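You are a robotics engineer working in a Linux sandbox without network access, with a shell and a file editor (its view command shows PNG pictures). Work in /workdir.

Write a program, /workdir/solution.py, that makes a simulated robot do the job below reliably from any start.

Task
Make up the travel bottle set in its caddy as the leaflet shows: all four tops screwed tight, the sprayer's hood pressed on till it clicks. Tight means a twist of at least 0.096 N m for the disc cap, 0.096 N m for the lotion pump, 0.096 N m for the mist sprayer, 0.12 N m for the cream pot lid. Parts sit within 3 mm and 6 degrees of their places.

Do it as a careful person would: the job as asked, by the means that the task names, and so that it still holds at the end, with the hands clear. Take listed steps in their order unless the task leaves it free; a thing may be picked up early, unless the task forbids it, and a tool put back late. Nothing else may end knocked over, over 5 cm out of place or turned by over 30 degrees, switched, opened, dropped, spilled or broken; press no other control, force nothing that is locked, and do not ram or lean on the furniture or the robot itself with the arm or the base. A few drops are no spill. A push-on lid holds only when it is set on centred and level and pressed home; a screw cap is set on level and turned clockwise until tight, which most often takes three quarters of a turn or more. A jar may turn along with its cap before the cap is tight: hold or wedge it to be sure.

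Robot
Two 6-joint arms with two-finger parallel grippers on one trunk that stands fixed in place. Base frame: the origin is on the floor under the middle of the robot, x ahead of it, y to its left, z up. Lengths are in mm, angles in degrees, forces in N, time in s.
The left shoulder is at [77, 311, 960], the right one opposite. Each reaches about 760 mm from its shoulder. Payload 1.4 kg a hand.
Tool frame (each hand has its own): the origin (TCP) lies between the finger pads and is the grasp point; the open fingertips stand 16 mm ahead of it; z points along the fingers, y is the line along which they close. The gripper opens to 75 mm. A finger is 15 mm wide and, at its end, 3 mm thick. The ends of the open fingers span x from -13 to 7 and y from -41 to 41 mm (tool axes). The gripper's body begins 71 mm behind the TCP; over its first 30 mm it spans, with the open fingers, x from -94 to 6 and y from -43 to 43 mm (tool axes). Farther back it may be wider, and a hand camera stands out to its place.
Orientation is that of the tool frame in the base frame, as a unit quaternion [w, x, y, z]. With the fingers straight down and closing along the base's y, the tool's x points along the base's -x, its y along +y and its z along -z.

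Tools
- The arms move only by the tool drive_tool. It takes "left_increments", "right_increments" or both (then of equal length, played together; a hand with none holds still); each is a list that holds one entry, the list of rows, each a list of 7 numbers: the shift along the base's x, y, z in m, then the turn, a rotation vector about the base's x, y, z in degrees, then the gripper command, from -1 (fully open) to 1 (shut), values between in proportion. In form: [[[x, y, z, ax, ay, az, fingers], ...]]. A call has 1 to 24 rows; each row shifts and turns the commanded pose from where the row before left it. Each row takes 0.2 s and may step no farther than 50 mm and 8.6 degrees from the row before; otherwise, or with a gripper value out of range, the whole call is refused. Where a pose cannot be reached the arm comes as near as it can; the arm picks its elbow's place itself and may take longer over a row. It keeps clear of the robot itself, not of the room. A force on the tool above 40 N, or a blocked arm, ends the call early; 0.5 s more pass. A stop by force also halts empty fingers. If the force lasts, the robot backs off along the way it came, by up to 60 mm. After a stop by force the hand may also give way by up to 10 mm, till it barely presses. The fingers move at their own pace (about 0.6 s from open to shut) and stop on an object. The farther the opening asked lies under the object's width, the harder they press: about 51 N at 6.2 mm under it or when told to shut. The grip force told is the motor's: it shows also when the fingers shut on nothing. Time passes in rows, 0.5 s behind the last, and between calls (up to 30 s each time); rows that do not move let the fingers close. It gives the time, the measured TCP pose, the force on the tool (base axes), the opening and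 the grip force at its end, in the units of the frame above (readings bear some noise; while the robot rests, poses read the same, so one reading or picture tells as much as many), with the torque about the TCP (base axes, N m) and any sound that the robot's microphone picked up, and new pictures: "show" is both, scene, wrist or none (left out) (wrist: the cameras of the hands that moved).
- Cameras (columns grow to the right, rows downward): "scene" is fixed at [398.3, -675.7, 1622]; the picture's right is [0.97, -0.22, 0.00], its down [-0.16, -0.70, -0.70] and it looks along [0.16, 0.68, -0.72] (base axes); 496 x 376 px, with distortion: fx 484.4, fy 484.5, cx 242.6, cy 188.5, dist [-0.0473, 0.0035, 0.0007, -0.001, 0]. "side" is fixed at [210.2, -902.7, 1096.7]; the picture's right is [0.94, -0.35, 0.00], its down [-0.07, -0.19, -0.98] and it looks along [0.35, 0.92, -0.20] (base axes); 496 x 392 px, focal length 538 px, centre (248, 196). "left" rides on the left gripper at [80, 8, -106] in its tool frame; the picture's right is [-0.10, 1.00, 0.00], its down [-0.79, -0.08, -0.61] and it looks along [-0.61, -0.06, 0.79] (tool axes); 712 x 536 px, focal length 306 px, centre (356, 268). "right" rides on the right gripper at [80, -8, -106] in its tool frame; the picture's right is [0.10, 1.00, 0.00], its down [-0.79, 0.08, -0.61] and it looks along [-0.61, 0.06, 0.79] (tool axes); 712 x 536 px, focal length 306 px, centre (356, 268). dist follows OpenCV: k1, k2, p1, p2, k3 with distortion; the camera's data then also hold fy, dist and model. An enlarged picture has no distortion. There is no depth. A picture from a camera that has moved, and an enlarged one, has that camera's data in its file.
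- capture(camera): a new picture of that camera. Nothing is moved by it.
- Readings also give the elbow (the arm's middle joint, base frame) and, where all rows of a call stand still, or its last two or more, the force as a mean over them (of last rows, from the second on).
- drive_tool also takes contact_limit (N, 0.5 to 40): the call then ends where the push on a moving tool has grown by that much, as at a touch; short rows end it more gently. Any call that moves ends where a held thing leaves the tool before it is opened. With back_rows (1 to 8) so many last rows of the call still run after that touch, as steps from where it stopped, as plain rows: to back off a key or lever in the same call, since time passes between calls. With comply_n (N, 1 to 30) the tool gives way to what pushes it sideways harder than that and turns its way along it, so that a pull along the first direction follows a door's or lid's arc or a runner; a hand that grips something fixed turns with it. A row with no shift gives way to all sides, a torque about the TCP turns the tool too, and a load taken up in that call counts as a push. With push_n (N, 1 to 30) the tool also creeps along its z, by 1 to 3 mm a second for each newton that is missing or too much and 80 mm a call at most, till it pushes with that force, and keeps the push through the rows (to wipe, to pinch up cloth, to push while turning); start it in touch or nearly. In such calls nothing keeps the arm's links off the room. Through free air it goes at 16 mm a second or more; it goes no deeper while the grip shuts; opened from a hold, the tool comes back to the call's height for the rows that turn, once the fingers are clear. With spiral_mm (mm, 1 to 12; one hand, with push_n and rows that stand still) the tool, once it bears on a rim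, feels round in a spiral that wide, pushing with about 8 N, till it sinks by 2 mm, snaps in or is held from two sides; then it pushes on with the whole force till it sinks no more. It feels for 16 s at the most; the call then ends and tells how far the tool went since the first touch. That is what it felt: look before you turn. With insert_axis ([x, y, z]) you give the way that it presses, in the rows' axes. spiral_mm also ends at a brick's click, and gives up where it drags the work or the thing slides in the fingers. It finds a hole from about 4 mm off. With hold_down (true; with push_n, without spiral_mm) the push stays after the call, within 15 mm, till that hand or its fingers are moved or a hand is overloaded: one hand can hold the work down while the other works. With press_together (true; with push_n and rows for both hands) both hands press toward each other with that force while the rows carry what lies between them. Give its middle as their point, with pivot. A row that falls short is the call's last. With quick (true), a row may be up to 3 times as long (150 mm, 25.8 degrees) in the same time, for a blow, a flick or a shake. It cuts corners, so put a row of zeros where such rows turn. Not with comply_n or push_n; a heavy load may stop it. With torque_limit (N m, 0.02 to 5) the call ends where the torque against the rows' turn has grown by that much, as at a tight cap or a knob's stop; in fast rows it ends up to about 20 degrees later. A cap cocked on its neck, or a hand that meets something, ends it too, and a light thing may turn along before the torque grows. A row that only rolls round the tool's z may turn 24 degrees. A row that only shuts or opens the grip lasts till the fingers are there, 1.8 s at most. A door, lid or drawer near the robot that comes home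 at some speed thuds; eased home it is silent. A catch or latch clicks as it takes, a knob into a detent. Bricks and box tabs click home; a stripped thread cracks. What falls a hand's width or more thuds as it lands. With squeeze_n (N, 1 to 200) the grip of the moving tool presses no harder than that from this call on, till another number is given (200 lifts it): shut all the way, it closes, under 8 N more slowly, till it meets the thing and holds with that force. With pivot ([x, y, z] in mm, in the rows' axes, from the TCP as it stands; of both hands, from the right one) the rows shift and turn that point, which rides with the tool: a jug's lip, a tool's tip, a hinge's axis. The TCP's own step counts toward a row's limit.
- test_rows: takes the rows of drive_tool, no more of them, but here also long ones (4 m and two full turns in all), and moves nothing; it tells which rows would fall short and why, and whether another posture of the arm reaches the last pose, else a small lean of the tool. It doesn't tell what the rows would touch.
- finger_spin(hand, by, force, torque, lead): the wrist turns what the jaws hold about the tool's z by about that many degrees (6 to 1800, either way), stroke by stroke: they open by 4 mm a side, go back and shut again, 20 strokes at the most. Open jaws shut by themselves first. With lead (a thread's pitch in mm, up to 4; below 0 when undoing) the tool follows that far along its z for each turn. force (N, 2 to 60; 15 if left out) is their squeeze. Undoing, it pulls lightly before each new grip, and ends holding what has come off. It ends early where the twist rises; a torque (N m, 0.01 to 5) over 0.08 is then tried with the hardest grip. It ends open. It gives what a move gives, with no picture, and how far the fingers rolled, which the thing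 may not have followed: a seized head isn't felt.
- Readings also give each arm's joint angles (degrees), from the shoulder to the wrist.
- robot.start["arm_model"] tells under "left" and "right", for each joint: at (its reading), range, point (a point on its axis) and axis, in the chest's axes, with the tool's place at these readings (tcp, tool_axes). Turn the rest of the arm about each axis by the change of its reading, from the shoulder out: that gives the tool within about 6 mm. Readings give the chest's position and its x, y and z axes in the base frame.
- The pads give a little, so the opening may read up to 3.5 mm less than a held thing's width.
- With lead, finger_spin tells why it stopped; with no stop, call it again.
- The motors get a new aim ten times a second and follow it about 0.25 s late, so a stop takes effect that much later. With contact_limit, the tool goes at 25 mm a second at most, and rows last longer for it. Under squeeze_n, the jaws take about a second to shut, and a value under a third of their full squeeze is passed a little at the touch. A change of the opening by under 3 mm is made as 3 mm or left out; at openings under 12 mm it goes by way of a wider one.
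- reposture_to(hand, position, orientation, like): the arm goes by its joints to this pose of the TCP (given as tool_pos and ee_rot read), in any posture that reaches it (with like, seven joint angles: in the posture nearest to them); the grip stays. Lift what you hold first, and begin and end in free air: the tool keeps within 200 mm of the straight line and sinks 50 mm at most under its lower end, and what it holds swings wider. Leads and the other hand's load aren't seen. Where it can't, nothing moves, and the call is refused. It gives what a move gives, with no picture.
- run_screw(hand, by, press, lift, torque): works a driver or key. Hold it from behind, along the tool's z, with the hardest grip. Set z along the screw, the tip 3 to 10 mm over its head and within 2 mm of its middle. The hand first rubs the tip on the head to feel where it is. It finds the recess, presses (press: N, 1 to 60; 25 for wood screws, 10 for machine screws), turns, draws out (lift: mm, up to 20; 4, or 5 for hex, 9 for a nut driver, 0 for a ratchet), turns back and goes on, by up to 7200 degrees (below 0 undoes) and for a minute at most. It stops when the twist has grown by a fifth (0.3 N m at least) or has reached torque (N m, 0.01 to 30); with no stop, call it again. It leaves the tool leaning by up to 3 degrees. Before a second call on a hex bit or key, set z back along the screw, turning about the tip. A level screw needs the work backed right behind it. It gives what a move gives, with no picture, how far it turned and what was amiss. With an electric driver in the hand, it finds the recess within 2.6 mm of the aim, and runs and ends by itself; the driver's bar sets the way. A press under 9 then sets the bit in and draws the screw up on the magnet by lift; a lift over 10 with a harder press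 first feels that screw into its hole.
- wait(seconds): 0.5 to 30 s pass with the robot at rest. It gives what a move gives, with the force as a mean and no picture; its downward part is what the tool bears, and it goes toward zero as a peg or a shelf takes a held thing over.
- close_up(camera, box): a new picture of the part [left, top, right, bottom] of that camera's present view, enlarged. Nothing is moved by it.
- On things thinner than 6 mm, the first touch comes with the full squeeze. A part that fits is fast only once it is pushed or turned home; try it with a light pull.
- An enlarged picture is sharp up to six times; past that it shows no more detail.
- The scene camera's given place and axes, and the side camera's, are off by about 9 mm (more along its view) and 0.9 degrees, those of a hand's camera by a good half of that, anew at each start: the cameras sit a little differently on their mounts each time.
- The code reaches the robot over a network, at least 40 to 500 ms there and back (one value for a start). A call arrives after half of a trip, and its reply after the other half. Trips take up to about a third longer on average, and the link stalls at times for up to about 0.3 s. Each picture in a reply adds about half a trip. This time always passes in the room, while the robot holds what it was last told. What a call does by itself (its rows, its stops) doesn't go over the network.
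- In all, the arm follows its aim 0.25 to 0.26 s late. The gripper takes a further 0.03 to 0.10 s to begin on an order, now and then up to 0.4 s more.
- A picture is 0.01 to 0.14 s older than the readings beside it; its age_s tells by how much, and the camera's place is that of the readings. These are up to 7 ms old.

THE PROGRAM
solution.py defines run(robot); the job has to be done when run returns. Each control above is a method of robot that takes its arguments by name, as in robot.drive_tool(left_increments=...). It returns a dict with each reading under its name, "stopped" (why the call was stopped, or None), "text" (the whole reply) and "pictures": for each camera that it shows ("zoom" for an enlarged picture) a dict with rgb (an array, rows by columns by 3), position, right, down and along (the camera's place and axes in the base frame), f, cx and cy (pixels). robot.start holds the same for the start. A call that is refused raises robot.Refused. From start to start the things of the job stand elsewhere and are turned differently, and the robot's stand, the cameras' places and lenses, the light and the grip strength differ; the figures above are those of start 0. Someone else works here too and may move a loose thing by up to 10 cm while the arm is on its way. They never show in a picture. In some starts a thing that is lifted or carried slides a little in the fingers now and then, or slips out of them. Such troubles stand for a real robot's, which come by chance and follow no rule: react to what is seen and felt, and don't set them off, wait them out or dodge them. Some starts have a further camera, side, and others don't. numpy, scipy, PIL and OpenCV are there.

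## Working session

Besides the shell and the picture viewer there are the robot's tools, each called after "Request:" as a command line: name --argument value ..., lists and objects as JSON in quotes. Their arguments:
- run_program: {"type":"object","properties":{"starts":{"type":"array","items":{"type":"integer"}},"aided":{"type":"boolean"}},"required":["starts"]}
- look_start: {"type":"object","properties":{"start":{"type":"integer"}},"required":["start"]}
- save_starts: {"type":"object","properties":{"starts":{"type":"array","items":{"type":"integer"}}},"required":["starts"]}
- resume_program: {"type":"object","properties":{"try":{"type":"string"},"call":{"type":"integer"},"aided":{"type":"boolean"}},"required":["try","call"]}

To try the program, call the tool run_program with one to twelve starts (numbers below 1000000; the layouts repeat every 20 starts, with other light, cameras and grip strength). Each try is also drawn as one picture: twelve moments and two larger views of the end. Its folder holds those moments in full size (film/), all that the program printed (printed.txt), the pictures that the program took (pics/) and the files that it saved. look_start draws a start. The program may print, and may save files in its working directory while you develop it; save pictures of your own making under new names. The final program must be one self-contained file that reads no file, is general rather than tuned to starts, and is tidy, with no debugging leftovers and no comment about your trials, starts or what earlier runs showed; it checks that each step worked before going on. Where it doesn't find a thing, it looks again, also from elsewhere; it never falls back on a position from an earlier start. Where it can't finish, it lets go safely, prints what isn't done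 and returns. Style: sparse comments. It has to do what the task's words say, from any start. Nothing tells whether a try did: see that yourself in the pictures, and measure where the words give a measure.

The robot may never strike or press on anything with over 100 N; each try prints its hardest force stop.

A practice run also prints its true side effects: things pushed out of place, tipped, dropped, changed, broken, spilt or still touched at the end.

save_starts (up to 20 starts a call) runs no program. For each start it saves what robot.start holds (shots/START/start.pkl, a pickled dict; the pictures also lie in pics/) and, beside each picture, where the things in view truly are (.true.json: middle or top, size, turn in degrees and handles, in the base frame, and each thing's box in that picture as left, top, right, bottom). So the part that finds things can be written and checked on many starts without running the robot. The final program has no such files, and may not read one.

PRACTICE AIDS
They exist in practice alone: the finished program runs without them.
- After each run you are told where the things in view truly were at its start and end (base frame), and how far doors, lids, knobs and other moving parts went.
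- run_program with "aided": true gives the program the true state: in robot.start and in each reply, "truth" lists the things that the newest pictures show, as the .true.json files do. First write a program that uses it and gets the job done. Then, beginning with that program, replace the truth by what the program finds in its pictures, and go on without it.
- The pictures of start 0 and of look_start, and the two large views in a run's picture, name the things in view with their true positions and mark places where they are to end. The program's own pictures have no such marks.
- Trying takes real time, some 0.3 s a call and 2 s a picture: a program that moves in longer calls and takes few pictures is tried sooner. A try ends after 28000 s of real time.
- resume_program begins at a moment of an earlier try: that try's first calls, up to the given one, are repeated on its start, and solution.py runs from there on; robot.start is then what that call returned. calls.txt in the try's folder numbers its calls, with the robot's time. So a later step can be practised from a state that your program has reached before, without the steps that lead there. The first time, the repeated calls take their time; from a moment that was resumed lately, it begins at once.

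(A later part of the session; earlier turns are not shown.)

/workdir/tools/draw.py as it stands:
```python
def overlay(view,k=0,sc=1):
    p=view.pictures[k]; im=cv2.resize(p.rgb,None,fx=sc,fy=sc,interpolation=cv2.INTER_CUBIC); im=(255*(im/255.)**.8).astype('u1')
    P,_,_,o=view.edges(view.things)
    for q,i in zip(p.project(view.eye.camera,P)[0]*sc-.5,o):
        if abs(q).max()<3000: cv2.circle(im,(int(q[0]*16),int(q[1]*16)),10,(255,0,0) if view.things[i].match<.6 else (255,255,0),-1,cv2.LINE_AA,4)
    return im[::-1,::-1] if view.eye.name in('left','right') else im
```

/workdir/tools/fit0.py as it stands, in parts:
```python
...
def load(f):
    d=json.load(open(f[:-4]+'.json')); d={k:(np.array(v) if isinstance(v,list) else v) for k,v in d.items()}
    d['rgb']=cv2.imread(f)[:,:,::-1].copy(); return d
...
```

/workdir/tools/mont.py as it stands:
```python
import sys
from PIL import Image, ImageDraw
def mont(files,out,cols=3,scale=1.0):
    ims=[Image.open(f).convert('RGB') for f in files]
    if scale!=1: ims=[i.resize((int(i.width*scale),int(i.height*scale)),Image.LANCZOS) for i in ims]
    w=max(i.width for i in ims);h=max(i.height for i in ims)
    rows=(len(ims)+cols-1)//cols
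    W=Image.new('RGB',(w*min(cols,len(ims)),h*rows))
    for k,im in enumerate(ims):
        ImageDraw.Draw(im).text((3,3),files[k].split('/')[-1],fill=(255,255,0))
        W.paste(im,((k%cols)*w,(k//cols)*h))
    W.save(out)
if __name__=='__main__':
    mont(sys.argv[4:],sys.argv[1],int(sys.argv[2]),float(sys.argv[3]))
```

```bash
cd /workdir && cat src/d_arm.py src/e_scene.py src/f_motion.py
```

```text
# ---------------------------------------------------------------- the arms

UPPER_ARM, FOREARM, WRIST_LINK, WRIST_TO_TOOL = 264.0, 252.2, 73.9, np.array([44.6, 0.0, 166.1])
LOWEST = np.array([-140, -80, 30, -82, -80, -112])
HIGHEST = np.array([140, 110, 165, 82, 80, 112])
FRICTION = np.array([0.11, 0.47, 0.03, 0.14, 0.18, 0.13])  # degrees by which a joint trails
STIFFNESS = np.radians([80, 80, 80, 10, 10, 10])  # N m per degree


def hand_turn(heading, tilt):
    """Fingers down, then tilted forward and headed; they close level."""
    return rot(UP * heading) @ rot((0, -tilt, 0)) @ np.diag([-1.0, 1.0, -1.0])


def posture(shoulder, T):
    """Joint angles, joint axes and a point on each, for a pose of the tool."""
    R = T[:3, :3]
    wrist = T[:3, 3] - R @ WRIST_TO_TOOL
    heading = np.arctan2(wrist[1] - shoulder[1], wrist[0] - shoulder[0])
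    out = np.array([np.cos(heading), np.sin(heading), 0])
    side = np.array([-out[1], out[0], 0])
    link = unit(R[:, 2] - R[:, 2] @ side * side)
    knuckle, hinge = wrist - WRIST_LINK * link, shoulder + 20 * out
    r, z = (knuckle - hinge) @ out, (knuckle - hinge)[2]
    bend = np.arccos(np.clip((r * r + z * z - UPPER_ARM ** 2 - FOREARM ** 2) / (2 * UPPER_ARM * FOREARM), -1, 1))
    rise = np.arctan2(z, r) + np.arctan2(FOREARM * np.sin(bend), UPPER_ARM + FOREARM * np.cos(bend))
    elbow = hinge + UPPER_ARM * (np.cos(rise) * out + np.sin(rise) * UP)
    pitch, swing = np.arctan2(link @ out, -link[2]), np.cross(link, side)
    angles = np.degrees([heading, np.pi / 2 - rise, bend, np.pi / 2 + rise - bend - pitch,
                         np.arcsin(R[:, 2] @ side), np.arctan2(R[:, 1] @ swing, -R[:, 0] @ swing)])
    angles += (0, 0, 13.8, -13.8, 0, 0)
    return angles, np.array([UP, side, side, side, swing, R[:, 2]]), np.array([shoulder, hinge, elbow, knuckle, wrist, wrist])


def bent(T, axes, points, angles):
    for R, point in zip(rot(axes * angles[:, None])[::-1], points[::-1]):
        T = pose(point - R @ point, R) @ T
    return T


def levers(place, axes, points):
    """Takes a force (N) and a torque (N m) at the place to the joints' torques."""
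    return np.c_[np.cross(axes, place - points) / 1000, axes]


class Arm:
    """One arm with its camera. T is where the tool truly is, by a model of how the readings err.

    The model's terms: joint offsets, the base's pose, sag, backlash, the tool's pose, and a rest
    that fades as the arm moves on.
    """

    USUAL = np.r_[np.zeros(12), 0.03, 0.18, 0.31, 0.2, -0.13, -0.08, np.zeros(12)]
    SPREAD = np.r_[0.7, 1.2, 1.5, 3.5, 1.8, 3, 25, 25, 25, 0.6, 0.6, 1.5, 0.04, 0.1, 0.12, 0.4, 0.03, 0.04,
                   2, 1, 2.5, 0.3, 0.3, 0.3, 0.5, 0.5, 0.5, 0.1, 0.1, 0.1]

    def __init__(self, robot, name):
        self.robot, self.name, self.sign = robot, name, 1 if name == 'left' else -1
        self.shoulder = np.array(robot.start['chest position']) + (60, 300 * self.sign, 0)
        self.terms, self.terms_cov = self.USUAL.copy(), np.diag(self.SPREAD ** 2)
        self.play, self.reading, self.held = np.zeros(6), None, None
        self.white = np.array([-0.04, -0.01, 4.5])
        self.note(robot.start)
        self.mount = inv(self.reading) @ Picture(robot.start['pictures'][name]).given
        self.grip, self.command = self.opening, self.reading
        self.lead, self.droop = np.zeros(6), np.zeros(6)

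    @property
    def camera(self):
        return self.T @ self.mount

    def solids(self):
        return [(self.T, solid) for solid in hand_solids(round(self.opening))]

    def points(self, opening=None):
        return hand_points(round(self.opening if opening is None else opening), tuple(self.mount[:3, 3].round()))

    def model(self, reading, play):
        """The true pose for a reading, and its slope in the model's terms."""
        _, axes, points = posture(self.shoulder, reading)
        place, x = reading[:3, 3], self.terms
        weights = [((points[1] + points[2]) / 2, 1.0), ((points[2] + points[3]) / 2, 0.8),
                   ((points[3] + points[4]) / 2, 0.4), (0.55 * points[4] + 0.45 * place, 1.0)]
        load = np.array([sum(np.cross(at - points[j], -0.00981 * mass * UP) @ axes[j] for at, mass in weights[j - 1:])
                         for j in range(1, 5)])
        offsets = x[:6] + np.r_[0, load * x[12:16], 0] + (play[0] * x[16], 0, 0, 0, play[4] * x[17], 0)
        T = bent(reading @ pose(x[18:21], rot(x[21:24])), axes, points, offsets)
        T = nudged(shifted(turn_about(self.shoulder, x[9:12]) @ T, x[6:9]), x[24:])
        J = np.vstack([np.radians(np.cross(axes, place - points)).T, axes.T])
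        base = np.eye(6)
        base[:3, 3:] = np.radians(np.cross(np.eye(3), place - self.shoulder)).T
        return T, np.c_[J, base, J[:, 1:5] * load, (J * play)[:, [0, 4]], np.kron(np.eye(2), T[:3, :3]), np.eye(6)]

    def reading_for(self, T, play=None, rounds=3):
        reading = nudged(T, gap(self.reading, self.T))
        for _ in range(rounds):
            reading = nudged(reading, gap(T, self.model(reading, self.play if play is None else play)[0]))
        return reading

    def played(self, play, a, b):
        return np.clip(play + (posture(self.shoulder, b)[0] - posture(self.shoulder, a)[0]) / 0.15, -1, 1)

    def room(self, T):
        """Degrees to the nearest joint's limit at this pose; below 0 it is out of reach."""
        angles = posture(self.shoulder, self.reading_for(T, rounds=1))[0]
        return min((angles - LOWEST).min(), (HIGHEST - angles).min())

    def covariance(self):
        return self.slope @ self.terms_cov @ self.slope.T

    def loosen(self, keep, extra=0.0):
        self.terms[24:] *= keep
        self.terms_cov[24:] *= keep
        self.terms_cov[:, 24:] *= keep
        self.terms_cov[24:, 24:] += np.diag(self.SPREAD[24:] ** 2 * (1 - keep ** 2 + extra ** 2))

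    def learn(self, expected, covariance):
        """Takes T, as a picture has placed it, into the model."""
        seen, before = self.T, self.covariance()
        gain = self.terms_cov @ self.slope.T @ np.linalg.inv(before)
        for _ in range(3):
            self.terms += gain @ gap(seen, self.model(self.reading, self.play)[0])
        self.terms_cov -= gain @ (before - covariance) @ gain.T
        self.terms_cov = (self.terms_cov + self.terms_cov.T) / 2
        self.loosen(1.0, 0.3)
        self.T, self.slope = self.model(self.reading, self.play)

    def note(self, reply, via=None):
        w, x, y, z = reply[self.name + '_ee_rot']
        reading = pose(reply[self.name + '_tool_pos'], Rotation.from_quat([x, y, z, w]).as_matrix())
        if self.reading is not None:
            d = gap(reading, self.reading)
            self.play = self.played(self.play, self.reading if via is None else via, reading)
            self.loosen(np.exp(-(norm(d[:3]) + 3 * norm(d[3:])) / 120))
        self.reading, self.reply = reading, reply
        self.opening, self.squeeze = reply[self.name + '_opening'], reply[self.name + '_finger_force']
        self.force, self.torque = np.array(reply[self.name + '_contact_force']), np.array(reply[self.name + '_ft_torque'])
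        self.T, self.slope = self.model(reading, self.play)

    def lag(self):
        """How far each joint is held back from its command, beyond friction and droop."""
        lag = posture(self.shoulder, self.command)[0] - posture(self.shoulder, self.reading)[0]
        return lag - self.lead * FRICTION - self.droop

    def push(self):
        """The force and torque that the tool exerts, from the joints' lag."""
        _, axes, points = posture(self.shoulder, self.reading)
        return np.linalg.lstsq(levers(self.reading[:3, 3], axes, points), STIFFNESS * self.lag(), rcond=0.01)[0]

    def drive(self, commands, **options):
        fingers = float(np.clip(1 - self.grip / 37.5, -1, 1))
        stops = [self.command] + commands
        commands = [T for a, b in zip(stops, commands) for T in between(a, b, 45, 8)]
        self.sounds = []
        for k in range(0, len(commands), 24):
            part = commands[k:k + 24]
            rows = [[*map(float, gap(b, a) / (1000, 1000, 1000, 1, 1, 1)), fingers]
                    for a, b in zip([self.command] + part, part)]
            reply = self.robot.drive_tool(**{self.name + '_increments': [rows]}, **options)
            self.note(reply)
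            self.command = part[-1]
            if reply['stopped'] or 'out of reach' in reply['text']:
                self.command, self.lead = self.reading, np.zeros(6)
            if reply['stopped']:
                return reply['stopped']
        return None

    def follow(self, path, push=None):
        """Moves the tool through true poses, exerting a force and torque at each if given."""
        commands, reading, play = [], self.reading, self.play
        for k, T in enumerate(path):
            before = posture(self.shoulder, reading)[0]
            play = self.played(play, reading, self.reading_for(T, play, 1))
            reading = self.reading_for(T, play)
            angles, axes, points = posture(self.shoulder, reading)
            self.lead = np.clip(self.lead + (angles - before) / 0.08, -1, 1)
            offsets = self.lead * FRICTION + self.droop
            if push is not None:
                offsets = offsets + levers(reading[:3, 3], axes, points) @ push[k] / STIFFNESS
            commands.append(bent(reading, axes, points, offsets))
        return self.drive(commands)

    def glide(self, path):
        """Moves through free air, which shows how the arm droops."""
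        stopped = self.follow(path)
        if stopped:
            raise Trouble(f'the {self.name} arm was stopped: {stopped}')
        if np.abs(self.lag()).max() < 1.5:
            self.droop = self.droop + 0.5 * self.lag()

    def settle(self, T, shift=0.8, turn=0.6, tries=6):
        for _ in range(tries):
            d = gap(T, self.T)
            if norm(d[:3] * (1, 1, 0.6)) < shift and norm(d[3:]) < turn:
                break
            self.glide(between(self.T, T, 10, 3))

    def fingers(self, opening, squeeze=None):
        self.grip = opening
        self.drive([self.command] * (6 if squeeze else 3), **({'squeeze_n': squeeze} if squeeze else {}))


# ---------------------------------------------------------------- finding things

class Scene:
    """The robot and what it knows of the things."""

    def __init__(self, robot):
        self.robot = robot
        self.left, self.right = self.arms = Arm(robot, 'left'), Arm(robot, 'right')
        self.overhead = Eye('scene', Picture(robot.start['pictures']['scene']).given, 6, 0.5)
        self.things = [
            Thing('board', board_shape(), 180), Thing('caddy', caddy_shape(), 360), Thing('block', block_shape(), 180),
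            *(Thing(colour, bottle_shape(colour), 90) for colour in ('green', 'orange', 'blue')),
            Thing('pot', pot_shape(), 90), Thing('disc', disc_shape()),
            Thing('lid', cup_shape('white', 21.15, 15.3, 16.2).finish(5)),
            Thing('hood', cup_shape('sky', 13.0, 23.9, 25.5).finish(3.5)),
            Thing('sprayer', sprayer_shape()), Thing('pump', pump_shape(), 360)]
        self.named = {t.name: t for t in self.things}
        self.board, self.caddy, self.block = self.things[:3]

    def picture(self, eye):
        return Picture(self.robot.capture(camera=eye.name)['pictures'][eye.name])

    def close_up(self, eye, whole, points):
        """An enlarged picture round the points, or none where that gains little."""
        pixels = whole.project(eye.camera, points)[0].clip(0, whole.size)
        half = max(((pixels.max(0) - pixels.min(0)) / 2 + 12) / whole.size) * whole.size
        half = np.maximum(half, whole.size / 10)
        if half[0] > whole.size[0] / 3.2:
            return []
        middle = np.clip((pixels.max(0) + pixels.min(0)) / 2, half, whole.size - half)
        data = self.robot.close_up(camera=eye.name, box=[int(v) for v in (*(middle - half), *(middle + half))])
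        data = data['pictures']['zoom']
        return [Picture(data, data['f'] / whole.f)]

    def look(self, eye, *things, detail=None):
        """Takes a picture and fits the scene to it. The things named may have shifted a little."""
        view, expected = View(eye, [self.picture(eye)], self.things), eye.T
        view.balance()
        spread = np.sqrt(np.diag(eye.covariance()))
        if spread[:3].max() > 1.3 or spread[3:].max() > 0.35:
            view.aim(3 if spread[:3].max() > 10 else 1)
            view.balance()
        for thing in things:
            view.snap(thing, 2 * np.array(thing.slack))
        if detail is not None:
            view.pictures += self.close_up(eye, view.picture, detail())
        eye.learn(expected, view.fit(expected))
        return view

    def find_board(self):
        """Finds the grey board on the wooden table in the overhead picture."""
        picture, camera = self.picture(self.overhead), self.overhead.camera
        hue = cv2.GaussianBlur(picture.tones[..., :2], (0, 0), 1.5) - self.overhead.white[:2]
        grey = np.exp(-(hue ** 2).sum(2) / 0.04) - np.exp(-((hue - (0.27, -0.45)) ** 2).sum(2) / 0.08)
        origin = np.zeros(3)

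        def score(draws, out):
            nudges = np.c_[draws[:, :3], 0 * draws[:, :2], draws[:, 3]]
            total = 0
            for side in (-1, 1):
                pixels = picture.project(camera, scatter(rim(side * out, 30), origin, nudges))[0]
                total = total - side * (grey[picture.index(pixels)] * picture.inside(pixels)).mean(1) / 2
            return total
        places = grid(range(380, 780, 20), range(-400, 401, 20), range(660, 860, 40), range(-40, 41, 5))
        best = places[np.concatenate([score(part, 20) for part in np.array_split(places, 20)]).argmax()]
        best = best + seek(lambda d: score(best + d, 12) + score(best + d, 5), (15, 15, 25, 3))[0]
        if score(best[None], 10)[0] < 0.35:
            return False
        self.board.put(upright(best[:3], best[3]), None, FIXED)
        return True

    def ground(self, places):
        """The height of the board, or of the table beside it, under the places."""
        on = (np.abs(apply(inv(self.board.T), places)[..., :2]) < BOARD[:2]).all(-1)
        return self.board.place[2] - BOARD[2] * ~on

    def search(self, views, thing):
        """Searches the views for the thing, standing anywhere. Gives whether it was found."""
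        if thing.name in ('pump', 'sprayer'):
            places = apply(self.block.T, grid((0,), range(-60, 61, 2), (BLOCK_HEIGHT,)))
        else:
            step = 10 if thing in (self.caddy, self.block) else 6
            places = apply(self.board.T, grid(range(-190, 191, step), range(-330, 331, step), (0,)))
            places[:, 2] = self.ground(places)
        for other in self.things[3:]:
            if other is not thing and other.local is not None:
                places = places[np.linalg.norm(places - other.place, axis=1) > 20]
        reach = {'caddy': 60, 'block': 60}.get(thing.name, thing.period / 2)
        yaws = yaw_of(self.board.T) + (np.arange(-reach, reach, 10 if reach == 60 else 30) if reach else np.zeros(1))
        rates, best = [view.evidence(thing, 200) for view in views], (-1, None)
        for yaw in yaws:
            turns = np.tile(rot(UP * yaw), (len(places), 1, 1))
            gain = sum(rate(places, turns)[0] for rate in rates)
            if gain.max() > best[0]:
                best = gain.max(), upright(places[gain.argmax()], yaw)
        if best[0] < 0.4:
            return False
        thing.put(best[1], None, STANDING)
        clearest = views[np.argmax([rate(best[1][None, :3, 3], best[1][None, :3, :3])[0][0] for rate in rates])]
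        clearest.snap(thing, (4, 4, 0.02, 0.02, 0.02, 10 if thing.period else 0.02))
        return True

    def find_mount(self, arm):
        """Finds where the camera sits on the hand, from the outline of the fingers."""
        eye = Eye(arm.name, arm.mount, 6, 0.35)
        for opening in (75, 0):
            arm.fingers(opening)
            picture, expected = self.picture(arm), eye.T
            if opening:
                P = grid((6,), range(-75, 76, 2), range(-45, 40, 2))
                inside, near = (hidden(eye.T[:3, 3], P, [(np.eye(4), s) for s in hand_solids(opening)], m) for m in (-0.1, -9))
                P, sides = P[near], np.where(inside[near], 1 / inside.sum(), -1 / (near & ~inside).sum())
                dark = -np.clip(picture.tones[..., 2], 3.9, 4.6)

                def score(shifts):
                    return dark[picture.index(picture.project(eye.T, P - shifts[:, None])[0])] @ sides
                eye.T = shifted(eye.T, seek(score, (7, 7, 7))[0])
            fingers = Thing('fingers', finger_shape(opening))
            fingers.put(np.eye(4), None, FIXED)
            eye.learn(expected, View(eye, [picture], [fingers]).fit(expected, (7, 5, 4, 3, 2, 2)))
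            if fingers.match < 0.7:
                return False
        arm.mount = eye.T
        return True


# ---------------------------------------------------------------- moving among the things

PAD_CORNER = np.array([6.7, 0.0, 16.0])


def grip_pose(place, heading, tilt, height, past):
    """The tool's pose with the pads' lowest corner so high over a place, and so far past it."""
    R = hand_turn(heading, tilt)
    return pose(place + height * UP + past * rot(UP * heading)[:, 0] - R @ PAD_CORNER, R)


class Mover(Scene):

    def clearance(self, arm, T, opening=None, ignore=(), load=True):
        """The least gap between the hand, with what it holds, and anything else."""
        P = arm.points(opening)
        if arm.held and load:
            shape = arm.held.shape
            tube = grid((0,), (0,), range(-int(TUBE), 0, 6)) if arm.held.name in ('pump', 'sprayer') else np.zeros((0, 3))
            P = np.vstack([P, apply(arm.held.local, np.vstack([shape.spots, shape.corners, tube]))])
        P = apply(T, P)
        least = min(40.0, P[:, 2].min() - self.board.place[2] + BOARD[2])
        for thing in self.things:
            if thing.local is not None and thing not in ignore and arm not in thing.line():
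                Q = apply(inv(thing.T), P)
                Q = Q[((Q > thing.shape.corners.min(0) - least) & (Q < thing.shape.corners.max(0) + least)).all(1)]
                if len(Q):
                    least = min([least] + [solid.distance(Q).min() for solid in thing.shape.solids])
        return least

    def route(self, arm, goal, margin=14):
        """The lowest clear way to the goal: up, across and down."""
        start = arm.T
        ends = [min(margin, self.clearance(arm, T) - 1.5) for T in (start, goal)]
        for lift in (None, 0, 15, 30, 50, 75, 100, 130):
            for back in (0, 40):
                stops = [start, goal]
                if lift is not None:
                    z = max(start[2, 3], goal[2, 3]) + lift
                    stops[1:1] = [shifted(T, (z - T[2, 3]) * UP - back * unit(T[:3, 2] * (1, 1, 0))) for T in stops]
                legs = [between(a, b) for a, b in zip(stops, stops[1:]) if norm(gap(a, b)) > 1]
                path = [T for leg in legs for T in leg]
                needs = [min([margin] + [end + 0.15 * norm(T[:3, 3] - at[:3, 3]) for end, at in zip(ends, (start, goal))])
                         for T in path]
                if all(self.clearance(arm, T) >= need and arm.room(T) > -3 for T, need in zip(path, needs)):
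                    return path
        raise Trouble(f'no clear way for the {arm.name} arm')

    def travel(self, arm, goal):
        path = self.route(arm, goal)
        if path:
            arm.glide(path)

    def over_board(self, arm, x, y, z, heading, tilt):
        """A pose over the board; y and the heading are mirrored for the right arm."""
        return pose(apply(self.board.T, (x, y * arm.sign, z)), hand_turn(heading * arm.sign, tilt))

    def park(self, arm):
        self.travel(arm, pose(arm.shoulder + (310, 70 * arm.sign, 20), hand_turn(0, 60)))

    def survey(self):
        """Calibrates both hands and finds all things."""
        for arm in self.arms:
            arm.glide(between(arm.T, pose(arm.shoulder + (330, 60 * arm.sign, 30), hand_turn(0, 70)), 30, 6))
            if not self.find_mount(arm):
                raise Trouble(f"the {arm.name} hand's fingers were not seen")
        if not self.find_board():
            raise Trouble('the board was not found')
        views = []
        for arm in self.arms:
            for stand in ((-165, 130, 230, -20, 12), (-60, 150, 200, -20, 18), (-130, 60, 190, 5, 30)):
                self.travel(arm, self.over_board(arm, *stand))
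                views.append(self.look(arm).freeze())
            self.park(arm)
        for thing in self.things[1:]:
            if not self.search(views, thing):
                raise Trouble(f'the {thing.name} was not found')
        for view in views:
            view.fit(view.eye.T)
```

```bash
cd /workdir && cat tools/dev.py tools/x4.py tools/x5.py tools/build.sh tools/rep.py
```

```text
# ================================================================ dev hooks
import pickle, time, os, traceback, sys
np.set_printoptions(precision=2, suppress=True, linewidth=220)
exec(open('/workdir/tools/draw.py').read())
LOG = open('log.txt', 'w')
def say(*a): print(*a, file=LOG, flush=True)
class Spy:
    def __init__(s, robot):
        s.r, s.start, s.Refused, s.n, s.t = robot, robot.start, robot.Refused, 0, 0; s.truth = None
        s.f = open('calls.pkl', 'wb'); s.keep('start', {}, robot.start)
    def keep(s, name, k, r):
        r = dict(r); r['pictures'] = {c: {a: b for a, b in p.items() if a != 'rgb'} for c, p in (r.get('pictures') or {}).items()}
        pickle.dump((name, k, r), s.f); s.f.flush()
    def __getattr__(s, name):
        def call(**k):
            r = getattr(s.r, name)(**k); s.n += 1; s.keep(name, k, r); s.t = r.get('time', s.t); s.truth = r.get('truth')
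            extra = {a: b for a, b in r.items() if a not in s.start and a not in ('truth',) and 'mean force' not in a and 'joints allow' not in a and b}
            if r.get('stopped') or (extra and name not in('capture','close_up')): say('  #%d' % s.n, name, 'stopped:', r.get('stopped'), extra)
            return r
        return call
TRUE=dict(green='green refill bottle',orange='orange refill bottle',blue='blue refill bottle',pot='pink cream pot',disc='disc cap',pump='lotion pump',sprayer='mist sprayer',hood='sprayer hood',lid='cream pot lid',caddy='bottle caddy')
_look = Scene.look
def look(self, eye, *things, **k):
    T0, before = eye.T, {t: t.T for t in self.things if t.local is not None}; t0 = time.time()
    v = _look(self, eye, *things, **k); n = self.robot.n
    say('#%d t=%.0f look %s innov' % (n, self.robot.t, eye.name), gap(eye.T, T0), ' '.join('%s:%.2f/%d%s' % (t.name, t.match, t.support, gap(t.T, before[t]).round(1) if t in things or t.parent is eye else '') for t in v.things if t.support and (t in things or t.match < .6 or t.parent is eye or t is self.board)), '%.1fs' % (time.time() - t0))
    tr=getattr(self.robot,'truth',None) or []; tr=tr['things'] if isinstance(tr,dict) else tr
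    for t in v.things:
        for d in tr:
            if d['name']==TRUE.get(t.name) and (t in things or t.parent is eye):
                B=pose((575,25,748))@inv(self.board.T)@t.T; mid=t.shape.middle*(t.name not in('pump','sprayer'))+(t.name in('pump','sprayer'))*np.array([0,0,-12.])
                say('      %s est-true'%t.name,(apply(B,mid)-d['centre']).round(1),'lean %.1f/%s'%(lean_of(B),d.get('tilt')),'yaw %.0f/%s'%(yaw_of(B),d.get('yaw')),d.get('foot_top_z'))
    os.makedirs('ov', exist_ok=True)
    cv2.imwrite('ov/%03d.jpg' % n, np.hstack([overlay(v, i) for i in range(len(v.pictures))])[:, :, ::-1], [1, 85])
    return v
Scene.look = look
def save_state(S, tag):
    pickle.dump(dict(n=S.robot.n, things={t.name: (t.local, t.parent and t.parent.name, t.slack) for t in S.things},
        arms={a.name: {k: (v if k != 'held' else v and v.name) for k, v in vars(a).items() if k not in ('robot', 'reply')} for a in S.arms}, over=vars(S.overhead),
        extra={k: v for k, v in vars(S).items() if k in ('home', 'done')}), open('state_%s.pkl' % tag, 'wb'))
    say('STATE', tag, 'call', S.robot.n)
def load_state(S, path):
    d = pickle.load(open(path, 'rb')); nodes = {**S.named, 'left': S.left, 'right': S.right, None: None}
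    for k, (l, p, sl) in d['things'].items(): S.named[k].local, S.named[k].parent, S.named[k].slack = l, nodes[p], sl
    for a in S.arms: vars(a).update(d['arms'][a.name]); a.held = nodes[a.held]
    vars(S.overhead).update(d['over']); vars(S).update(d['extra'])
def guarded(f):
    def run(robot):
        try: f(Spy(robot))
        except Exception: say(traceback.format_exc()); print(traceback.format_exc()[-300:])
    return run
def st(a,tag=''): say('   ',tag,'#%d'%a.robot.n,a.T[:3,3].round(1),'F',a.force,'M',a.torque,'push',a.push()[[1,2,5]],'open',a.opening,a.squeeze)
def resume(robot,cls,run,tag):
    g={}; src=open('/workdir/tools/rep.py').read(); exec('import glob,pickle,os,cv2\n'+src[src.index('def calls'):],g)
    S=cls(g['Replay']('/workdir/runs/'+run)); load_state(S,'/workdir/runs/%s/state_%s.pkl'%(run,tag)); S.robot=robot
    for a in S.arms: a.robot=robot
    robot.n=pickle.load(open('/workdir/runs/%s/state_%s.pkl'%(run,tag),'rb'))['n']; robot.start={**robot.start,**S.left.__dict__.get('reply',{})}
    return S
GRIPS = {'green': (42, 8, 62, 30), 'orange': (42, 8, 62, 30), 'blue': (42, 8, 62, 30), 'pot': (24, 8, 64, 30),
         'disc': (3.5, 2, 50, 15), 'lid': (3.5, 2, 64, 15), 'hood': (9, 2, 50, 8), 'pump': (3.5, 2, 50, 15), 'sprayer': (3.5, 2, 50, 15)}
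def take(S,a,t,hd,tilt):
    h,past,op,sq=GRIPS[t.name]; a.grip=op
    L=inv(t.T)@grip_pose(t.place,hd,tilt,h,past); G=lambda:t.T@L
    S.travel(a,G()@pose((0,0,-55))); S.look(a,t)
    a.glide(between(a.T,G(),10,3)); S.look(a,t); a.settle(G()); say('   err',gap(G(),a.T))
    a.fingers(0,sq); st(a,'grip'); S.look(a,t); t.put(t.T,a,GRIPPED); a.held=t
def sink(S,a,end,step=4):
    for T in between(a.T,end,step):
        a.follow([T]); say('   sink',gap(T,a.T),a.push()[[1,2,5]])
        if a.T[2,3]-T[2,3]>3.5: return False
    return True
@guarded
def run(robot):
    S=Mover(robot); S.survey(); a=S.left
    for name in ('green','orange','blue','pot'):
        t=S.named[name]; take(S,a,t,wrap(yaw_of(t.T),90),50)
        a.glide(between(a.T,shifted(a.T,30*UP),10))
        y,half,top=POCKETS[name]
        def goal(z): return S.caddy.T@upright((0,y,z),90*round((yaw_of(t.T)-yaw_of(S.caddy.T))/90))@inv(t.local)
        S.travel(a,goal(top+12)); S.look(a,S.caddy); a.settle(goal(top+4)); S.look(a,S.caddy); a.settle(goal(top+3))
        sink(S,a,goal(1)); say('seat',gap(t.T,goal(6)@t.local))
        a.follow([a.T]); a.fingers(54); a.held=None; t.put(t.T,S.caddy,SEATED); a.glide(between(a.T,a.T@pose((0,0,-60)),10)); S.look(a,t,S.caddy)
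        say('rel',(inv(S.caddy.T)@t.T)[:3,3],rotvec((inv(S.caddy.T)@t.T)[:3,:3]))
    save_state(S,'seated')
    t,b=S.named['disc'],S.named['green']; take(S,a,t,-40,48)
    a.glide(between(a.T,shifted(a.T,30*UP),10))
    def goal(z,hd):
        T=upright(apply(b.T,(0,0,z)))@inv(t.local); return turn_about(apply(b.T,(0,0,z)),UP*(hd-np.degrees(np.arctan2(T[1,2],T[0,2]))))@T
    S.travel(a,goal(100,25)); S.look(a,b,S.caddy); a.settle(goal(93,25)); S.look(a,b,S.caddy); a.settle(goal(92,25))
    save_state(S,'hover')
    sink(S,a,goal(70,25),3); S.look(a,b,S.caddy); say('height',(inv(b.T)@t.T)[:3,3])
GRIPS = {'green': (42, 8, 62, 30), 'orange': (42, 8, 62, 30), 'blue': (42, 8, 62, 30), 'pot': (24, 8, 64, 30),
         'disc': (3.5, 2, 50, 15), 'lid': (3.5, 2, 64, 15), 'hood': (9, 2, 50, 8), 'pump': (3.5, 2, 50, 15), 'sprayer': (3.5, 2, 50, 15)}
def take(S,a,t,hd,tilt):
    h,past,op,sq=GRIPS[t.name]; a.grip=op
    L=inv(t.T)@grip_pose(t.place,hd,tilt,h,past); G=lambda:t.T@L
    S.travel(a,G()@pose((0,0,-55))); S.look(a,t)
    a.glide(between(a.T,G(),10,3)); S.look(a,t); a.settle(G()); say('   err',gap(G(),a.T))
    a.fingers(0,sq); st(a,'grip'); S.look(a,t); t.put(t.T,a,GRIPPED); a.held=t
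def sink(S,a,end,step=4):
    for T in between(a.T,end,step):
        a.follow([T]); say('   sink',gap(T,a.T),a.push()[[1,2,5]])
        if a.T[2,3]-T[2,3]>3.5: return False
    return True

@guarded
def run(robot):
    S=resume(robot,Mover,'011_start2','hover'); a=S.left; t,b=S.named['disc'],S.named['green']
    def goal(z,hd):
        T=upright(apply(b.T,(0,0,z)))@inv(t.local); return turn_about(apply(b.T,(0,0,z)),UP*(hd-np.degrees(np.arctan2(T[1,2],T[0,2]))))@T
    sink(S,a,goal(70,25),3); down=np.array([0,0,-2.,0,0,0]); tot=0; H=lambda:(inv(b.T)@t.T)[:3,3].round(1)
    for k in range(7):
        for hd in range(10,-51,-15):
            z=H()[2]; P=between(a.T,goal(z,hd),10,5); a.follow(P,[down]*len(P)); tot+=15; st(a,'turned %d %s %s'%(tot,H(),gap(goal(z,hd),a.T)[3:]))
        a.follow([a.T]); S.look(a,b,S.caddy); say('H',H(),'caddy',S.caddy.place,yaw_of(S.caddy.T))
        a.fingers(46); a.held=None; t.put(t.T,b,(.3,.3,1.5,1,1,.01))
        G=lambda hd: grip_pose(t.place,hd,48,3.5,2)
        a.glide([G(hd) for hd in range(-45,26,7)]); S.look(a,t,S.caddy); say('free H',H()); a.settle(G(25))
        a.fingers(0,20); S.look(a,t,S.caddy); t.put(t.T,a,GRIPPED); a.held=t; st(a,'grip')
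    a.follow([a.T]); a.fingers(46); a.glide(between(a.T,a.T@pose((0,0,-50))))
#!/bin/bash
# usage: build.sh [extra files...]  -> solution.py
cd /workdir; cat src/[a-h]_*.py "$@" > solution.py; python -c "import ast;ast.parse(open('solution.py').read())"
"""offline helpers: from rep import *"""
import glob,pickle,os,sys,time
for _f in sorted(glob.glob('/workdir/src/[a-h]_*.py')): exec(compile(open(_f).read(),_f,'exec'))
exec(open('/workdir/tools/draw.py').read())
np.set_printoptions(precision=2, suppress=True, linewidth=220)
def calls(p):
    f=open(p,'rb')
    while 1:
        try: yield pickle.load(f)
        except EOFError: return
class Replay:
    Refused=RuntimeError
    def __init__(s,run):
        s.run=run; s.C=list(calls(run+'/calls.pkl')); s.n=0; s.t=0; s.files={}; seen={}
        for i,(name,k,r) in enumerate(s.C):
            for c in r['pictures']:
                fs=sorted(glob.glob('%s/pics/*_%s*.png'%(run,c)),key=lambda f:int(os.path.basename(f).split('_')[0])); s.files[i,c]=fs[seen.get(c,0)] if seen.get(c,0)<len(fs) else None; seen[c]=seen.get(c,0)+1
        s.start=s.get(0)
    def get(s,i):
        r=dict(s.C[i][2]); r['pictures']={c:dict(p,rgb=cv2.imread(s.files[i,c])[:,:,::-1].copy()) for c,p in r['pictures'].items()}; return r
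    def __getattr__(s,name):
        def call(**k):
            s.n+=1; assert s.C[s.n][0]==name,(s.n,name,s.C[s.n][0]); return s.get(s.n)
        return call
```

View /workdir/start0/pics/000_scene.png

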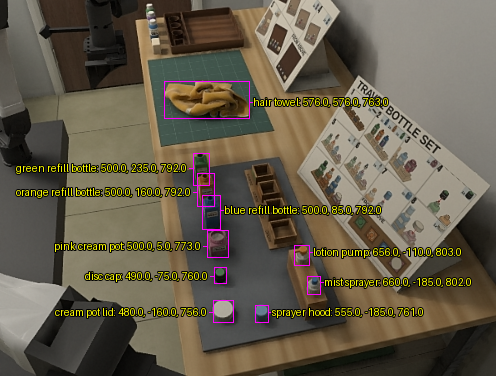

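```bash
cd /workdir && ls runs/012_start2 runs/012_start2/ov | head -80; tail -30 runs/012_start2/log.txt; cat runs/012_start2/calls.txt | tail -5; cat tools/draw.py; cat shots/0/*.true.json 2>/dev/null | head -c 3000; ls shots/0 shots/0/pics
```

```text
runs/012_start2:
calls.pkl
calls.txt
film
film.png
log.txt
ov
pics
printed.txt
solution.py

runs/012_start2/ov:
161.jpg
164.jpg
167.jpg
174.jpg
177.jpg
183.jpg
190.jpg
193.jpg
200.jpg
207.jpg
210.jpg
213.jpg
220.jpg
223.jpg
227.jpg
234.jpg
237.jpg
243.jpg
250.jpg
253.jpg
258.jpg
      caddy est-true [ 0.2 -0.1 -0.2] lean 0.0/0 yaw -0/-90.0 [748.0, 782.0]
      green est-true [ 0.7 -0.  -0.8] lean 0.2/1 yaw -3/-92.0 [754.0, 843.0]
      disc est-true [ 0.3  0.1 -0.7] lean 0.1/1 yaw -21/-105.0 [833.0, 858.0]
H [-0.3  0.1 79.3] caddy [638.09 121.94 745.44] 0.10435202926069542
#237 t=360 look left innov [-0.04  0.06  0.18 -0.02 -0.   -0.01] board:0.93/30 caddy:0.90/317[-0.3 -0.3 -0.  -0.   0.   0. ] disc:0.94/115[-0.6  0.9 -0.1  1.  -0.9  0.3] 1.2s
      caddy est-true [-0.1 -0.4 -0.2] lean 0.0/0 yaw -0/-90.0 [748.0, 782.0]
      disc est-true [-0.4 -0.3  0.3] lean 1.3/0 yaw -20/-105.0 [833.0, 858.0]
free H [-0.2  0.3 79.2]
#243 t=367 look left innov [ 0.02  0.34 -0.01  0.01 -0.   -0.01] board:0.97/30 caddy:0.90/308[ 0.1 -0.2  0.   0.   0.   0. ] disc:0.91/87[ 1.8  0.   1.5 -0.8  0.2  0.5] 1.3s
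      caddy est-true [-0.  -0.6 -0.2] lean 0.1/0 yaw -0/-90.0 [748.0, 782.0]
      disc est-true [ 0.5 -0.1 -0.2] lean 0.7/0 yaw -20/-105.0 [835.0, 859.0]
    grip #243 [632.2 215.2 851.1] F [-4.8  1.2 -0.3] M [ 0.02 -0.02 -0.01] push [-0.07 -0.67 -0.04] open 25.0 20.1
    turned 465 [ 0.4 -1.5 78.2] [0.04 0.1  0.  ] #244 [632.3 215.9 849.4] F [ 2.6 -0.8  3.6] M [-0.03  0.07  0.02] push [ 0.44 -1.18 -0.05] open 25.0 20.1
    turned 480 [-0.  -1.1 77.9] [-0.1   0.08 -0.03] #245 [631.9 218.1 849.1] F [ 2.1 -1.   2.2] M [-0.04  0.01  0.06] push [ 0.38 -1.71 -0.08] open 25.0 19.6
    turned 495 [-0.8 -1.6 76.4] [ 0.1   0.04 -0.15] #246 [631.6 219.5 847.6] F [-3.8  0.5  2.1] M [-0.08 -0.08  0.1 ] push [ 0.12 -0.75 -0.34] open 25.0 20.0
    turned 510 [-1.1 -0.8 76. ] [ 0.26  0.18 -0.  ] #247 [632.2 222.  847.2] F [-3.7  0.2  2.3] M [-0.05 -0.02  0.07] push [-0.15 -0.31 -0.95] open 25.0 19.4
    turned 525 [-0.6 -1.8 76.4] [ 0.51 -0.04 -0.16] #248 [634.1 222.4 847.5] F [-3.3 -0.1  1.9] M [-0.05 -0.01  0.07] push [ 0.8  -0.57 -1.2 ] open 25.0 19.7
#250 t=376 look left innov [ 0.08  0.19  0.06  0.12 -0.08  0.06] board:0.97/40 caddy:0.90/448[-0.  -0.3 -0.  -0.   0.  -0.1] green:0.93/117[-0.3 -1.8 -0.4 -0.9 -1.  -1.2] orange:0.57/102 disc:0.97/87[ 0.1  0.3  0.   0.1 -0.1  0.1] 1.7s
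      caddy est-true [-0.1 -0.9 -0.2] lean 0.1/0 yaw -0/-90.0 [748.0, 782.0]
      green est-true [ 0.3 -1.   0.6] lean 1.0/0 yaw -3/-93.0 [754.0, 843.0]
      disc est-true [ 1.  -2.  -0.5] lean 0.6/0 yaw -95/-179.0 [832.0, 857.0]
H [ 1.1 -1.7 78.1] caddy [637.82 121.16 745.43] 0.015497720698716957
#253 t=382 look left innov [-0.01 -0.41  0.5  -0.06 -0.01 -0.03] board:1.00/30 caddy:0.91/334[ 0.2  0.6 -0.   0.   0.   0.2] orange:0.46/170 disc:0.94/115[-1.3  1.7  1.9  0.8  1.7  0.7] 1.3s
      caddy est-true [ 0.1 -0.3 -0.2] lean 0.1/0 yaw -0/-90.0 [748.0, 782.0]
      disc est-true [ 0.2 -0.  -0.8] lean 1.7/0 yaw -94/-179.0 [833.0, 857.0]
free H [ 0.1  0.2 78. ]
#258 t=389 look left innov [-0.06 -0.08 -0.77  0.    0.04 -0.01] board:0.75/28 caddy:0.89/303[ 0.4 -0.5  0.   0.  -0.  -0.2] orange:0.56/224 disc:0.90/92[ 1.   1.4  0.2 -2.1  1.9  1.5] 1.4s
      caddy est-true [ 0.5 -0.8 -0.2] lean 0.1/0 yaw -0/-90.0 [748.0, 782.0]
      disc est-true [ 1.6  0.8 -0.6] lean 4.1/1 yaw -92/-177.0 [833.0, 858.0]
    grip #258 [632.8 217.  850.8] F [ 0.6 -0.1 -0.8] M [0.01 0.01 0.02] push [-3.69  0.9   0.96] open 25.3 16.0
257 388.6 s drive_tool
258 388.8 s capture
259 390.3 s drive_tool
260 392.0 s drive_tool
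261 393.3 s drive_tool
def overlay(view,k=0,sc=1):
    p=view.pictures[k]; im=cv2.resize(p.rgb,None,fx=sc,fy=sc,interpolation=cv2.INTER_CUBIC); im=(255*(im/255.)**.8).astype('u1')
    P,_,_,o=view.edges(view.things)
    for q,i in zip(p.project(view.eye.camera,P)[0]*sc-.5,o):
        if abs(q).max()<3000: cv2.circle(im,(int(q[0]*16),int(q[1]*16)),10,(255,0,0) if view.things[i].match<.6 else (255,255,0),-1,cv2.LINE_AA,4)
    return im[::-1,::-1] if view.eye.name in('left','right') else im
shots/0:
pics
start.pkl

shots/0/pics:
000_left.json
000_left.png
000_left.true.json
000_right.json
000_right.png
000_right.true.json
000_scene.json
000_scene.png
000_scene.true.json
000_side.json
000_side.png
000_side.true.json
```

```bash
cd /workdir && ls pics runs/00[1-3]*/pics | head -80; python - <<'E'
import json
print(json.dumps(json.load(open('shots/0/pics/000_scene.true.json')))[:3500])
E
```

```text
pics:

runs/002_start0/pics:
000_left.json
000_left.png
000_right.json
000_right.png
000_scene.json
000_scene.png
000_side.json
000_side.png
001_zoom.json
001_zoom.png
002_zoom.json
002_zoom.png
003_zoom.json
003_zoom.png
004_zoom.json
004_zoom.png
005_zoom.json
005_zoom.png
006_zoom.json
006_zoom.png
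007_zoom.json
007_zoom.png
008_zoom.json
008_zoom.png
009_zoom.json
009_zoom.png
010_zoom.json
010_zoom.png

runs/003_start1/pics:
000_left.json
000_left.png
000_right.json
000_right.png
000_scene.json
000_scene.png
000_side.json
000_side.png
008_left.json
008_left.png
013_right.json
013_right.png
061_left.json
061_left.png
065_left.json
065_left.png
066_scene.json
066_scene.png
067_side.json
067_side.png
069_left.json
069_left.png
071_left.json
071_left.png
{"time_s": 0.0, "things": [{"name": "green refill bottle", "centre": [500.0, 235.0, 792.0], "size": [34.0, 34.0, 89.0], "yaw": -90.0, "tilt": 0, "foot_top_z": [748.0, 837.0], "box": [193, 153, 209, 185]}, {"name": "orange refill bottle", "centre": [500.0, 160.0, 792.0], "size": [34.0, 34.0, 89.0], "yaw": -90.0, "tilt": 0, "foot_top_z": [748.0, 837.0], "box": [197, 173, 214, 206]}, {"name": "blue refill bottle", "centre": [500.0, 85.0, 792.0], "size": [34.0, 34.0, 89.0], "yaw": -90.0, "tilt": 0, "foot_top_z": [748.0, 837.0], "box": [202, 195, 220, 229]}, {"name": "pink cream pot", "centre": [500.0, 5.0, 773.0], "size": [42.0, 42.0, 51.0], "yaw": -90.0, "tilt": 0, "foot_top_z": [748.0, 799.0], "box": [207, 230, 228, 257]}, {"name": "disc cap", "centre": [490.0, -75.0, 760.0], "size": [26.0, 26.0, 24.0], "yaw": -90.0, "tilt": 0, "foot_top_z": [748.0, 772.0], "box": [214, 267, 226, 283]}, {"name": "lotion pump", "centre": [656.0, -110.0, 803.0], "size": [26.0, 33.0, 98.0], "yaw": -90.0, "tilt": 0, "foot_top_z": [754.0, 851.0], "box": [294, 245, 309, 265]}, {"name": "mist sprayer", "centre": [660.0, -185.0, 802.0], "size": [26.0, 26.0, 97.0], "yaw": -90.0, "tilt": 0, "foot_top_z": [754.0, 851.0], "box": [307, 276, 320, 294]}, {"name": "sprayer hood", "centre": [555.0, -185.0, 761.0], "size": [26.0, 26.0, 26.0], "yaw": 180.0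, "tilt": 0, "foot_top_z": [748.0, 773.0], "box": [255, 305, 268, 322]}, {"name": "cream pot lid", "centre": [480.0, -160.0, 756.0], "size": [42.0, 42.0, 16.0], "yaw": -90.0, "tilt": 0, "foot_top_z": [748.0, 764.0], "box": [213, 300, 233, 322]}, {"name": "hair towel", "centre": [576.0, 576.0, 763.0], "corners": [[682.0, 479.0, 748.0], [667.0, 660.0, 745.0], [465.0, 712.0, 745.0], [480.0, 556.0, 754.0]], "top_z": 810.0, "own_corners": [[556.0, 567.0, 745.0], [682.0, 479.0, 748.0], [667.0, 660.0, 745.0], [465.0, 712.0, 745.0]], "lies_open": 0.33, "box": [164, 81, 249, 118]}]}
```

```bash
cd /workdir && python tools/mont.py /tmp/m.png 2 0.8 runs/012_start2/ov/234.jpg runs/012_start2/ov/237.jpg runs/012_start2/ov/250.jpg runs/012_start2/ov/253.jpg; grep -n "turned" runs/012_start2/log.txt | cut -c1-200
```

```text
5:    turned 15 [-1.7  0.5 82.1] [ 0.05 -0.28 -0.45] #155 [630. 216. 852.] F [ 2.3 -1.5  0.5] M [-0.05  0.02  0.04] push [-0.55 -0.75  0.05] open 25.1 14.6
6:    turned 30 [-2.2  1.1 81.4] [-0.06 -0.21 -0.26] #156 [629.4 218.3 851.2] F [-2.9  0.   0.3] M [-0.03 -0.08  0.09] push [-1.21 -1.34 -0.01] open 25.1 14.7
7:    turned 45 [-2.   1.  80.6] [-0.09 -0.2  -0.4 ] #157 [630.  220.  850.5] F [-1.9  0.2  1.2] M [-0.07 -0.06  0.04] push [-0.53 -1.33 -0.34] open 25.1 14.4
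8:    turned 60 [-1.6  1.2 80.3] [ 0.01 -0.05 -0.47] #158 [631.1 221.7 850.2] F [-2.8 -0.1  2.6] M [-0.04  0.02  0.02] push [-0.24 -0.65 -0.99] open 25.1 14.8
9:    turned 75 [-1.   1.6 80.7] [-0.   -0.07 -0.46] #159 [632.8 223.4 850.5] F [-4.7 -1.1  1.6] M [-0.04  0.03  0.07] push [ 0.47 -0.52 -1.51] open 25.1 14.6
23:    turned 90 [ 0.   0.7 82.7] [ 0.05  0.02 -0.3 ] #168 [631.4 217.5 851.7] F [ 4.4 -1.3  0.6] M [ 0.02 -0.05  0.05] push [ 0.01 -2.2  -0.05] open 25.3 20.2
24:    turned 105 [ 0.2  0.2 82. ] [-0.25 -0.   -0.26] #169 [631.5 218.4 851. ] F [ 2.4 -0.3  0. ] M [ 0.   -0.08  0.04] push [ 0.66 -1.92 -0.11] open 25.3 20.0
25:    turned 120 [-0.2  0.7 80.4] [-0.18 -0.02 -0.32] #170 [631.6 220.5 849.4] F [-3.9 -0.4  0.9] M [ 0.   -0.11  0.04] push [ 0.11 -1.29 -0.15] open 25.3 19.8
26:    turned 135 [ 0.5  0.9 80.4] [-0.21  0.09 -0.36] #171 [633.  222.1 849.4] F [0.6 0.3 0.5] M [-0.02  0.02  0.08] push [ 0.2  -1.86 -0.16] open 25.3 20.2
27:    turned 150 [ 0.5  0.4 80.4] [-0.35  0.35 -0.4 ] #172 [634.  222.7 849.4] F [-1.7 -0.9  1.4] M [-0.04 -0.06  0.02] push [ 1.18 -0.09 -1.59] open 25.3 20.3
41:    turned 165 [-0.4 -0.1 81. ] [-0.26  0.06 -0.26] #184 [631.3 216.6 850.2] F [ 2.6 -1.5  2. ] M [0.   0.03 0.09] push [ 0.12 -1.35 -0.04] open 25.0 19.6
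42:    turned 180 [-0.8 -0.3 80.9] [-0.05  0.36 -0.15] #185 [630.7 218.1 850. ] F [ 2.  -1.7  1.3] M [-0.05  0.    0.03] push [-1.31 -0.47 -0.05] open 25.0 19.2
43:    turned 195 [-1.1 -0.2 79.3] [-0.01  0.43 -0.61] #186 [630.8 219.8 848.5] F [-0.8 -0.8  1.7] M [ 0.   -0.03  0.06] push [-0.77  0.76 -0.8 ] open 25.0 19.6
44:    turned 210 [-0.7 -0.2 79.2] [-0.    0.09 -0.59] #187 [632.1 221.2 848.4] F [-2.7  0.6  2.5] M [-0.06 -0.06  0.06] push [ 0.37 -0.63 -0.97] open 25.0 19.3
45:    turned 225 [-0.1  0.3 80.2] [-0.07  0.18 -0.29] #188 [633.7 222.8 849.4] F [3.2 0.6 2.3] M [ 0.03 -0.02  0.05] push [ 0.73 -0.73 -1.29] open 25.0 19.1
59:    turned 240 [-1.8  0.6 80.4] [-0.22 -0.54  0.06] #201 [628.8 217.1 849.2] F [ 1.4 -0.3  2. ] M [0.02 0.16 0.03] push [ 0.27 -2.9  -0.07] open 25.3 17.2
60:    turned 255 [-2.1  1.1 79.3] [-0.36 -0.31 -0.12] #202 [628.4 219.6 848.1] F [-2.4  0.1  1.4] M [ 0.03 -0.02  0.05] push [-0.46 -1.94 -0.03] open 25.3 17.0
61:    turned 270 [-1.8  1.1 78.8] [-0.22 -0.08 -0.32] #203 [629.1 221.4 847.6] F [-1.5 -0.2  2.8] M [ 0.01 -0.03  0.05] push [-0.42 -1.64 -0.35] open 25.3 17.0
62:    turned 285 [-0.3  0.8 78.4] [-0.02 -0.01 -0.33] #204 [631.4 223.  847.2] F [-2.3  0.1  2.7] M [ 0.01 -0.01  0.03] push [ 0.02 -1.56 -0.36] open 25.3 17.0
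63:    turned 300 [-0.2  1.2 78.2] [-0.27  0.09 -0.34] #205 [632.8 224.7 847. ] F [-4.3  0.3  1.8] M [0.05 0.03 0.03] push [ 0.62 -1.24 -0.96] open 25.3 16.8
77:    turned 315 [ 0.3 -0.5 79.3] [ 0.09  0.24 -0.37] #214 [632.6 216.5 849.9] F [-1.3  0.3  1.9] M [-0.02 -0.04  0.07] push [-0.05 -1.02 -0.02] open 25.0 19.4
78:    turned 330 [ 0.  -0.3 79.9] [ 0.26  0.3  -0.52] #215 [632.3 218.2 850.4] F [ 4.2 -1.1  0.9] M [0.01 0.02 0.05] push [-0.52 -1.22 -0.12] open 25.0 19.7
79:    turned 345 [-0.7 -0.3 78.6] [ 0.18  0.15 -0.24] #216 [632.  219.7 849.2] F [ 0.3 -0.4 -0.1] M [-0.02 -0.07  0.03] push [-0.52 -0.41 -0.38] open 25.0 20.1
80:    turned 360 [-0.8 -0.1 78.2] [ 0.35  0.23 -0.46] #217 [632.6 221.3 848.7] F [-1.2 -0.8  1.7] M [-0.02  0.01  0.07] push [-0.1   0.24 -1.25] open 25.0 19.2
81:    turned 375 [-0.2  0.2 78. ] [ 0.17 -0.09 -0.38] #218 [634.4 222.6 848.5] F [-5.  -0.5  2.1] M [-0.03  0.03  0.1 ] push [ 0.42 -1.02 -0.78] open 25.0 19.6
95:    turned 390 [ 0.  -0.4 79.1] [ 0.28 -0.07 -0.5 ] #228 [632.1 216.  851.4] F [ 0.7 -0.7  1.2] M [-0.01 -0.03  0.06] push [ 1.01 -2.18 -0.26] open 25.3 16.2
96:    turned 405 [-0.1 -0.2 79. ] [ 0.11  0.06 -0.53] #229 [631.8 217.5 851.3] F [ 1.5 -0.7  1. ] M [-0.06  0.04  0.05] push [ 0.27 -1.71 -0.15] open 25.3 16.3
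97:    turned 420 [-0.8 -0.4 77.8] [-0.04 -0.06 -0.14] #230 [631.5 218.8 850.2] F [-1.1 -0.8  1.7] M [-0.08 -0.03  0.08] push [ 0.02 -1.25 -0.2 ] open 25.3 16.1
98:    turned 435 [-0.7  0.6 77.6] [-0.01  0.06 -0.39] #231 [632.2 221.2 849.9] F [-5.3 -1.2  2.7] M [-0.03 -0.04  0.07] push [-0.02 -0.85 -0.76] open 25.3 16.7
99:    turned 450 [-0.   0.6 78.4] [-0.15  0.24 -0.65] #232 [633.9 222.2 850.7] F [3.2 0.4 2.1] M [-0.02  0.1   0.06] push [ 1.3   0.39 -2.2 ] open 25.3 16.5
113:    turned 465 [ 0.4 -1.5 78.2] [0.04 0.1  0.  ] #244 [632.3 215.9 849.4] F [ 2.6 -0.8  3.6] M [-0.03  0.07  0.02] push [ 0.44 -1.18 -0.05] open 25.0 20.1
114:    turned 480 [-0.  -1.1 77.9] [-0.1   0.08 -0.03] #245 [631.9 218.1 849.1] F [ 2.1 -1.   2.2] M [-0.04  0.01  0.06] push [ 0.38 -1.71 -0.08] open 25.0 19.6
115:    turned 495 [-0.8 -1.6 76.4] [ 0.1   0.04 -0.15] #246 [631.6 219.5 847.6] F [-3.8  0.5  2.1] M [-0.08 -0.08  0.1 ] push [ 0.12 -0.75 -0.34] open 25.0 20.0
116:    turned 510 [-1.1 -0.8 76. ] [ 0.26  0.18 -0.  ] #247 [632.2 222.  847.2] F [-3.7  0.2  2.3] M [-0.05 -0.02  0.07] push [-0.15 -0.31 -0.95] open 25.0 19.4
117:    turned 525 [-0.6 -1.8 76.4] [ 0.51 -0.04 -0.16] #248 [634.1 222.4 847.5] F [-3.3 -0.1  1.9] M [-0.05 -0.01  0.07] push [ 0.8  -0.57 -1.2 ] open 25.0 19.7
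```

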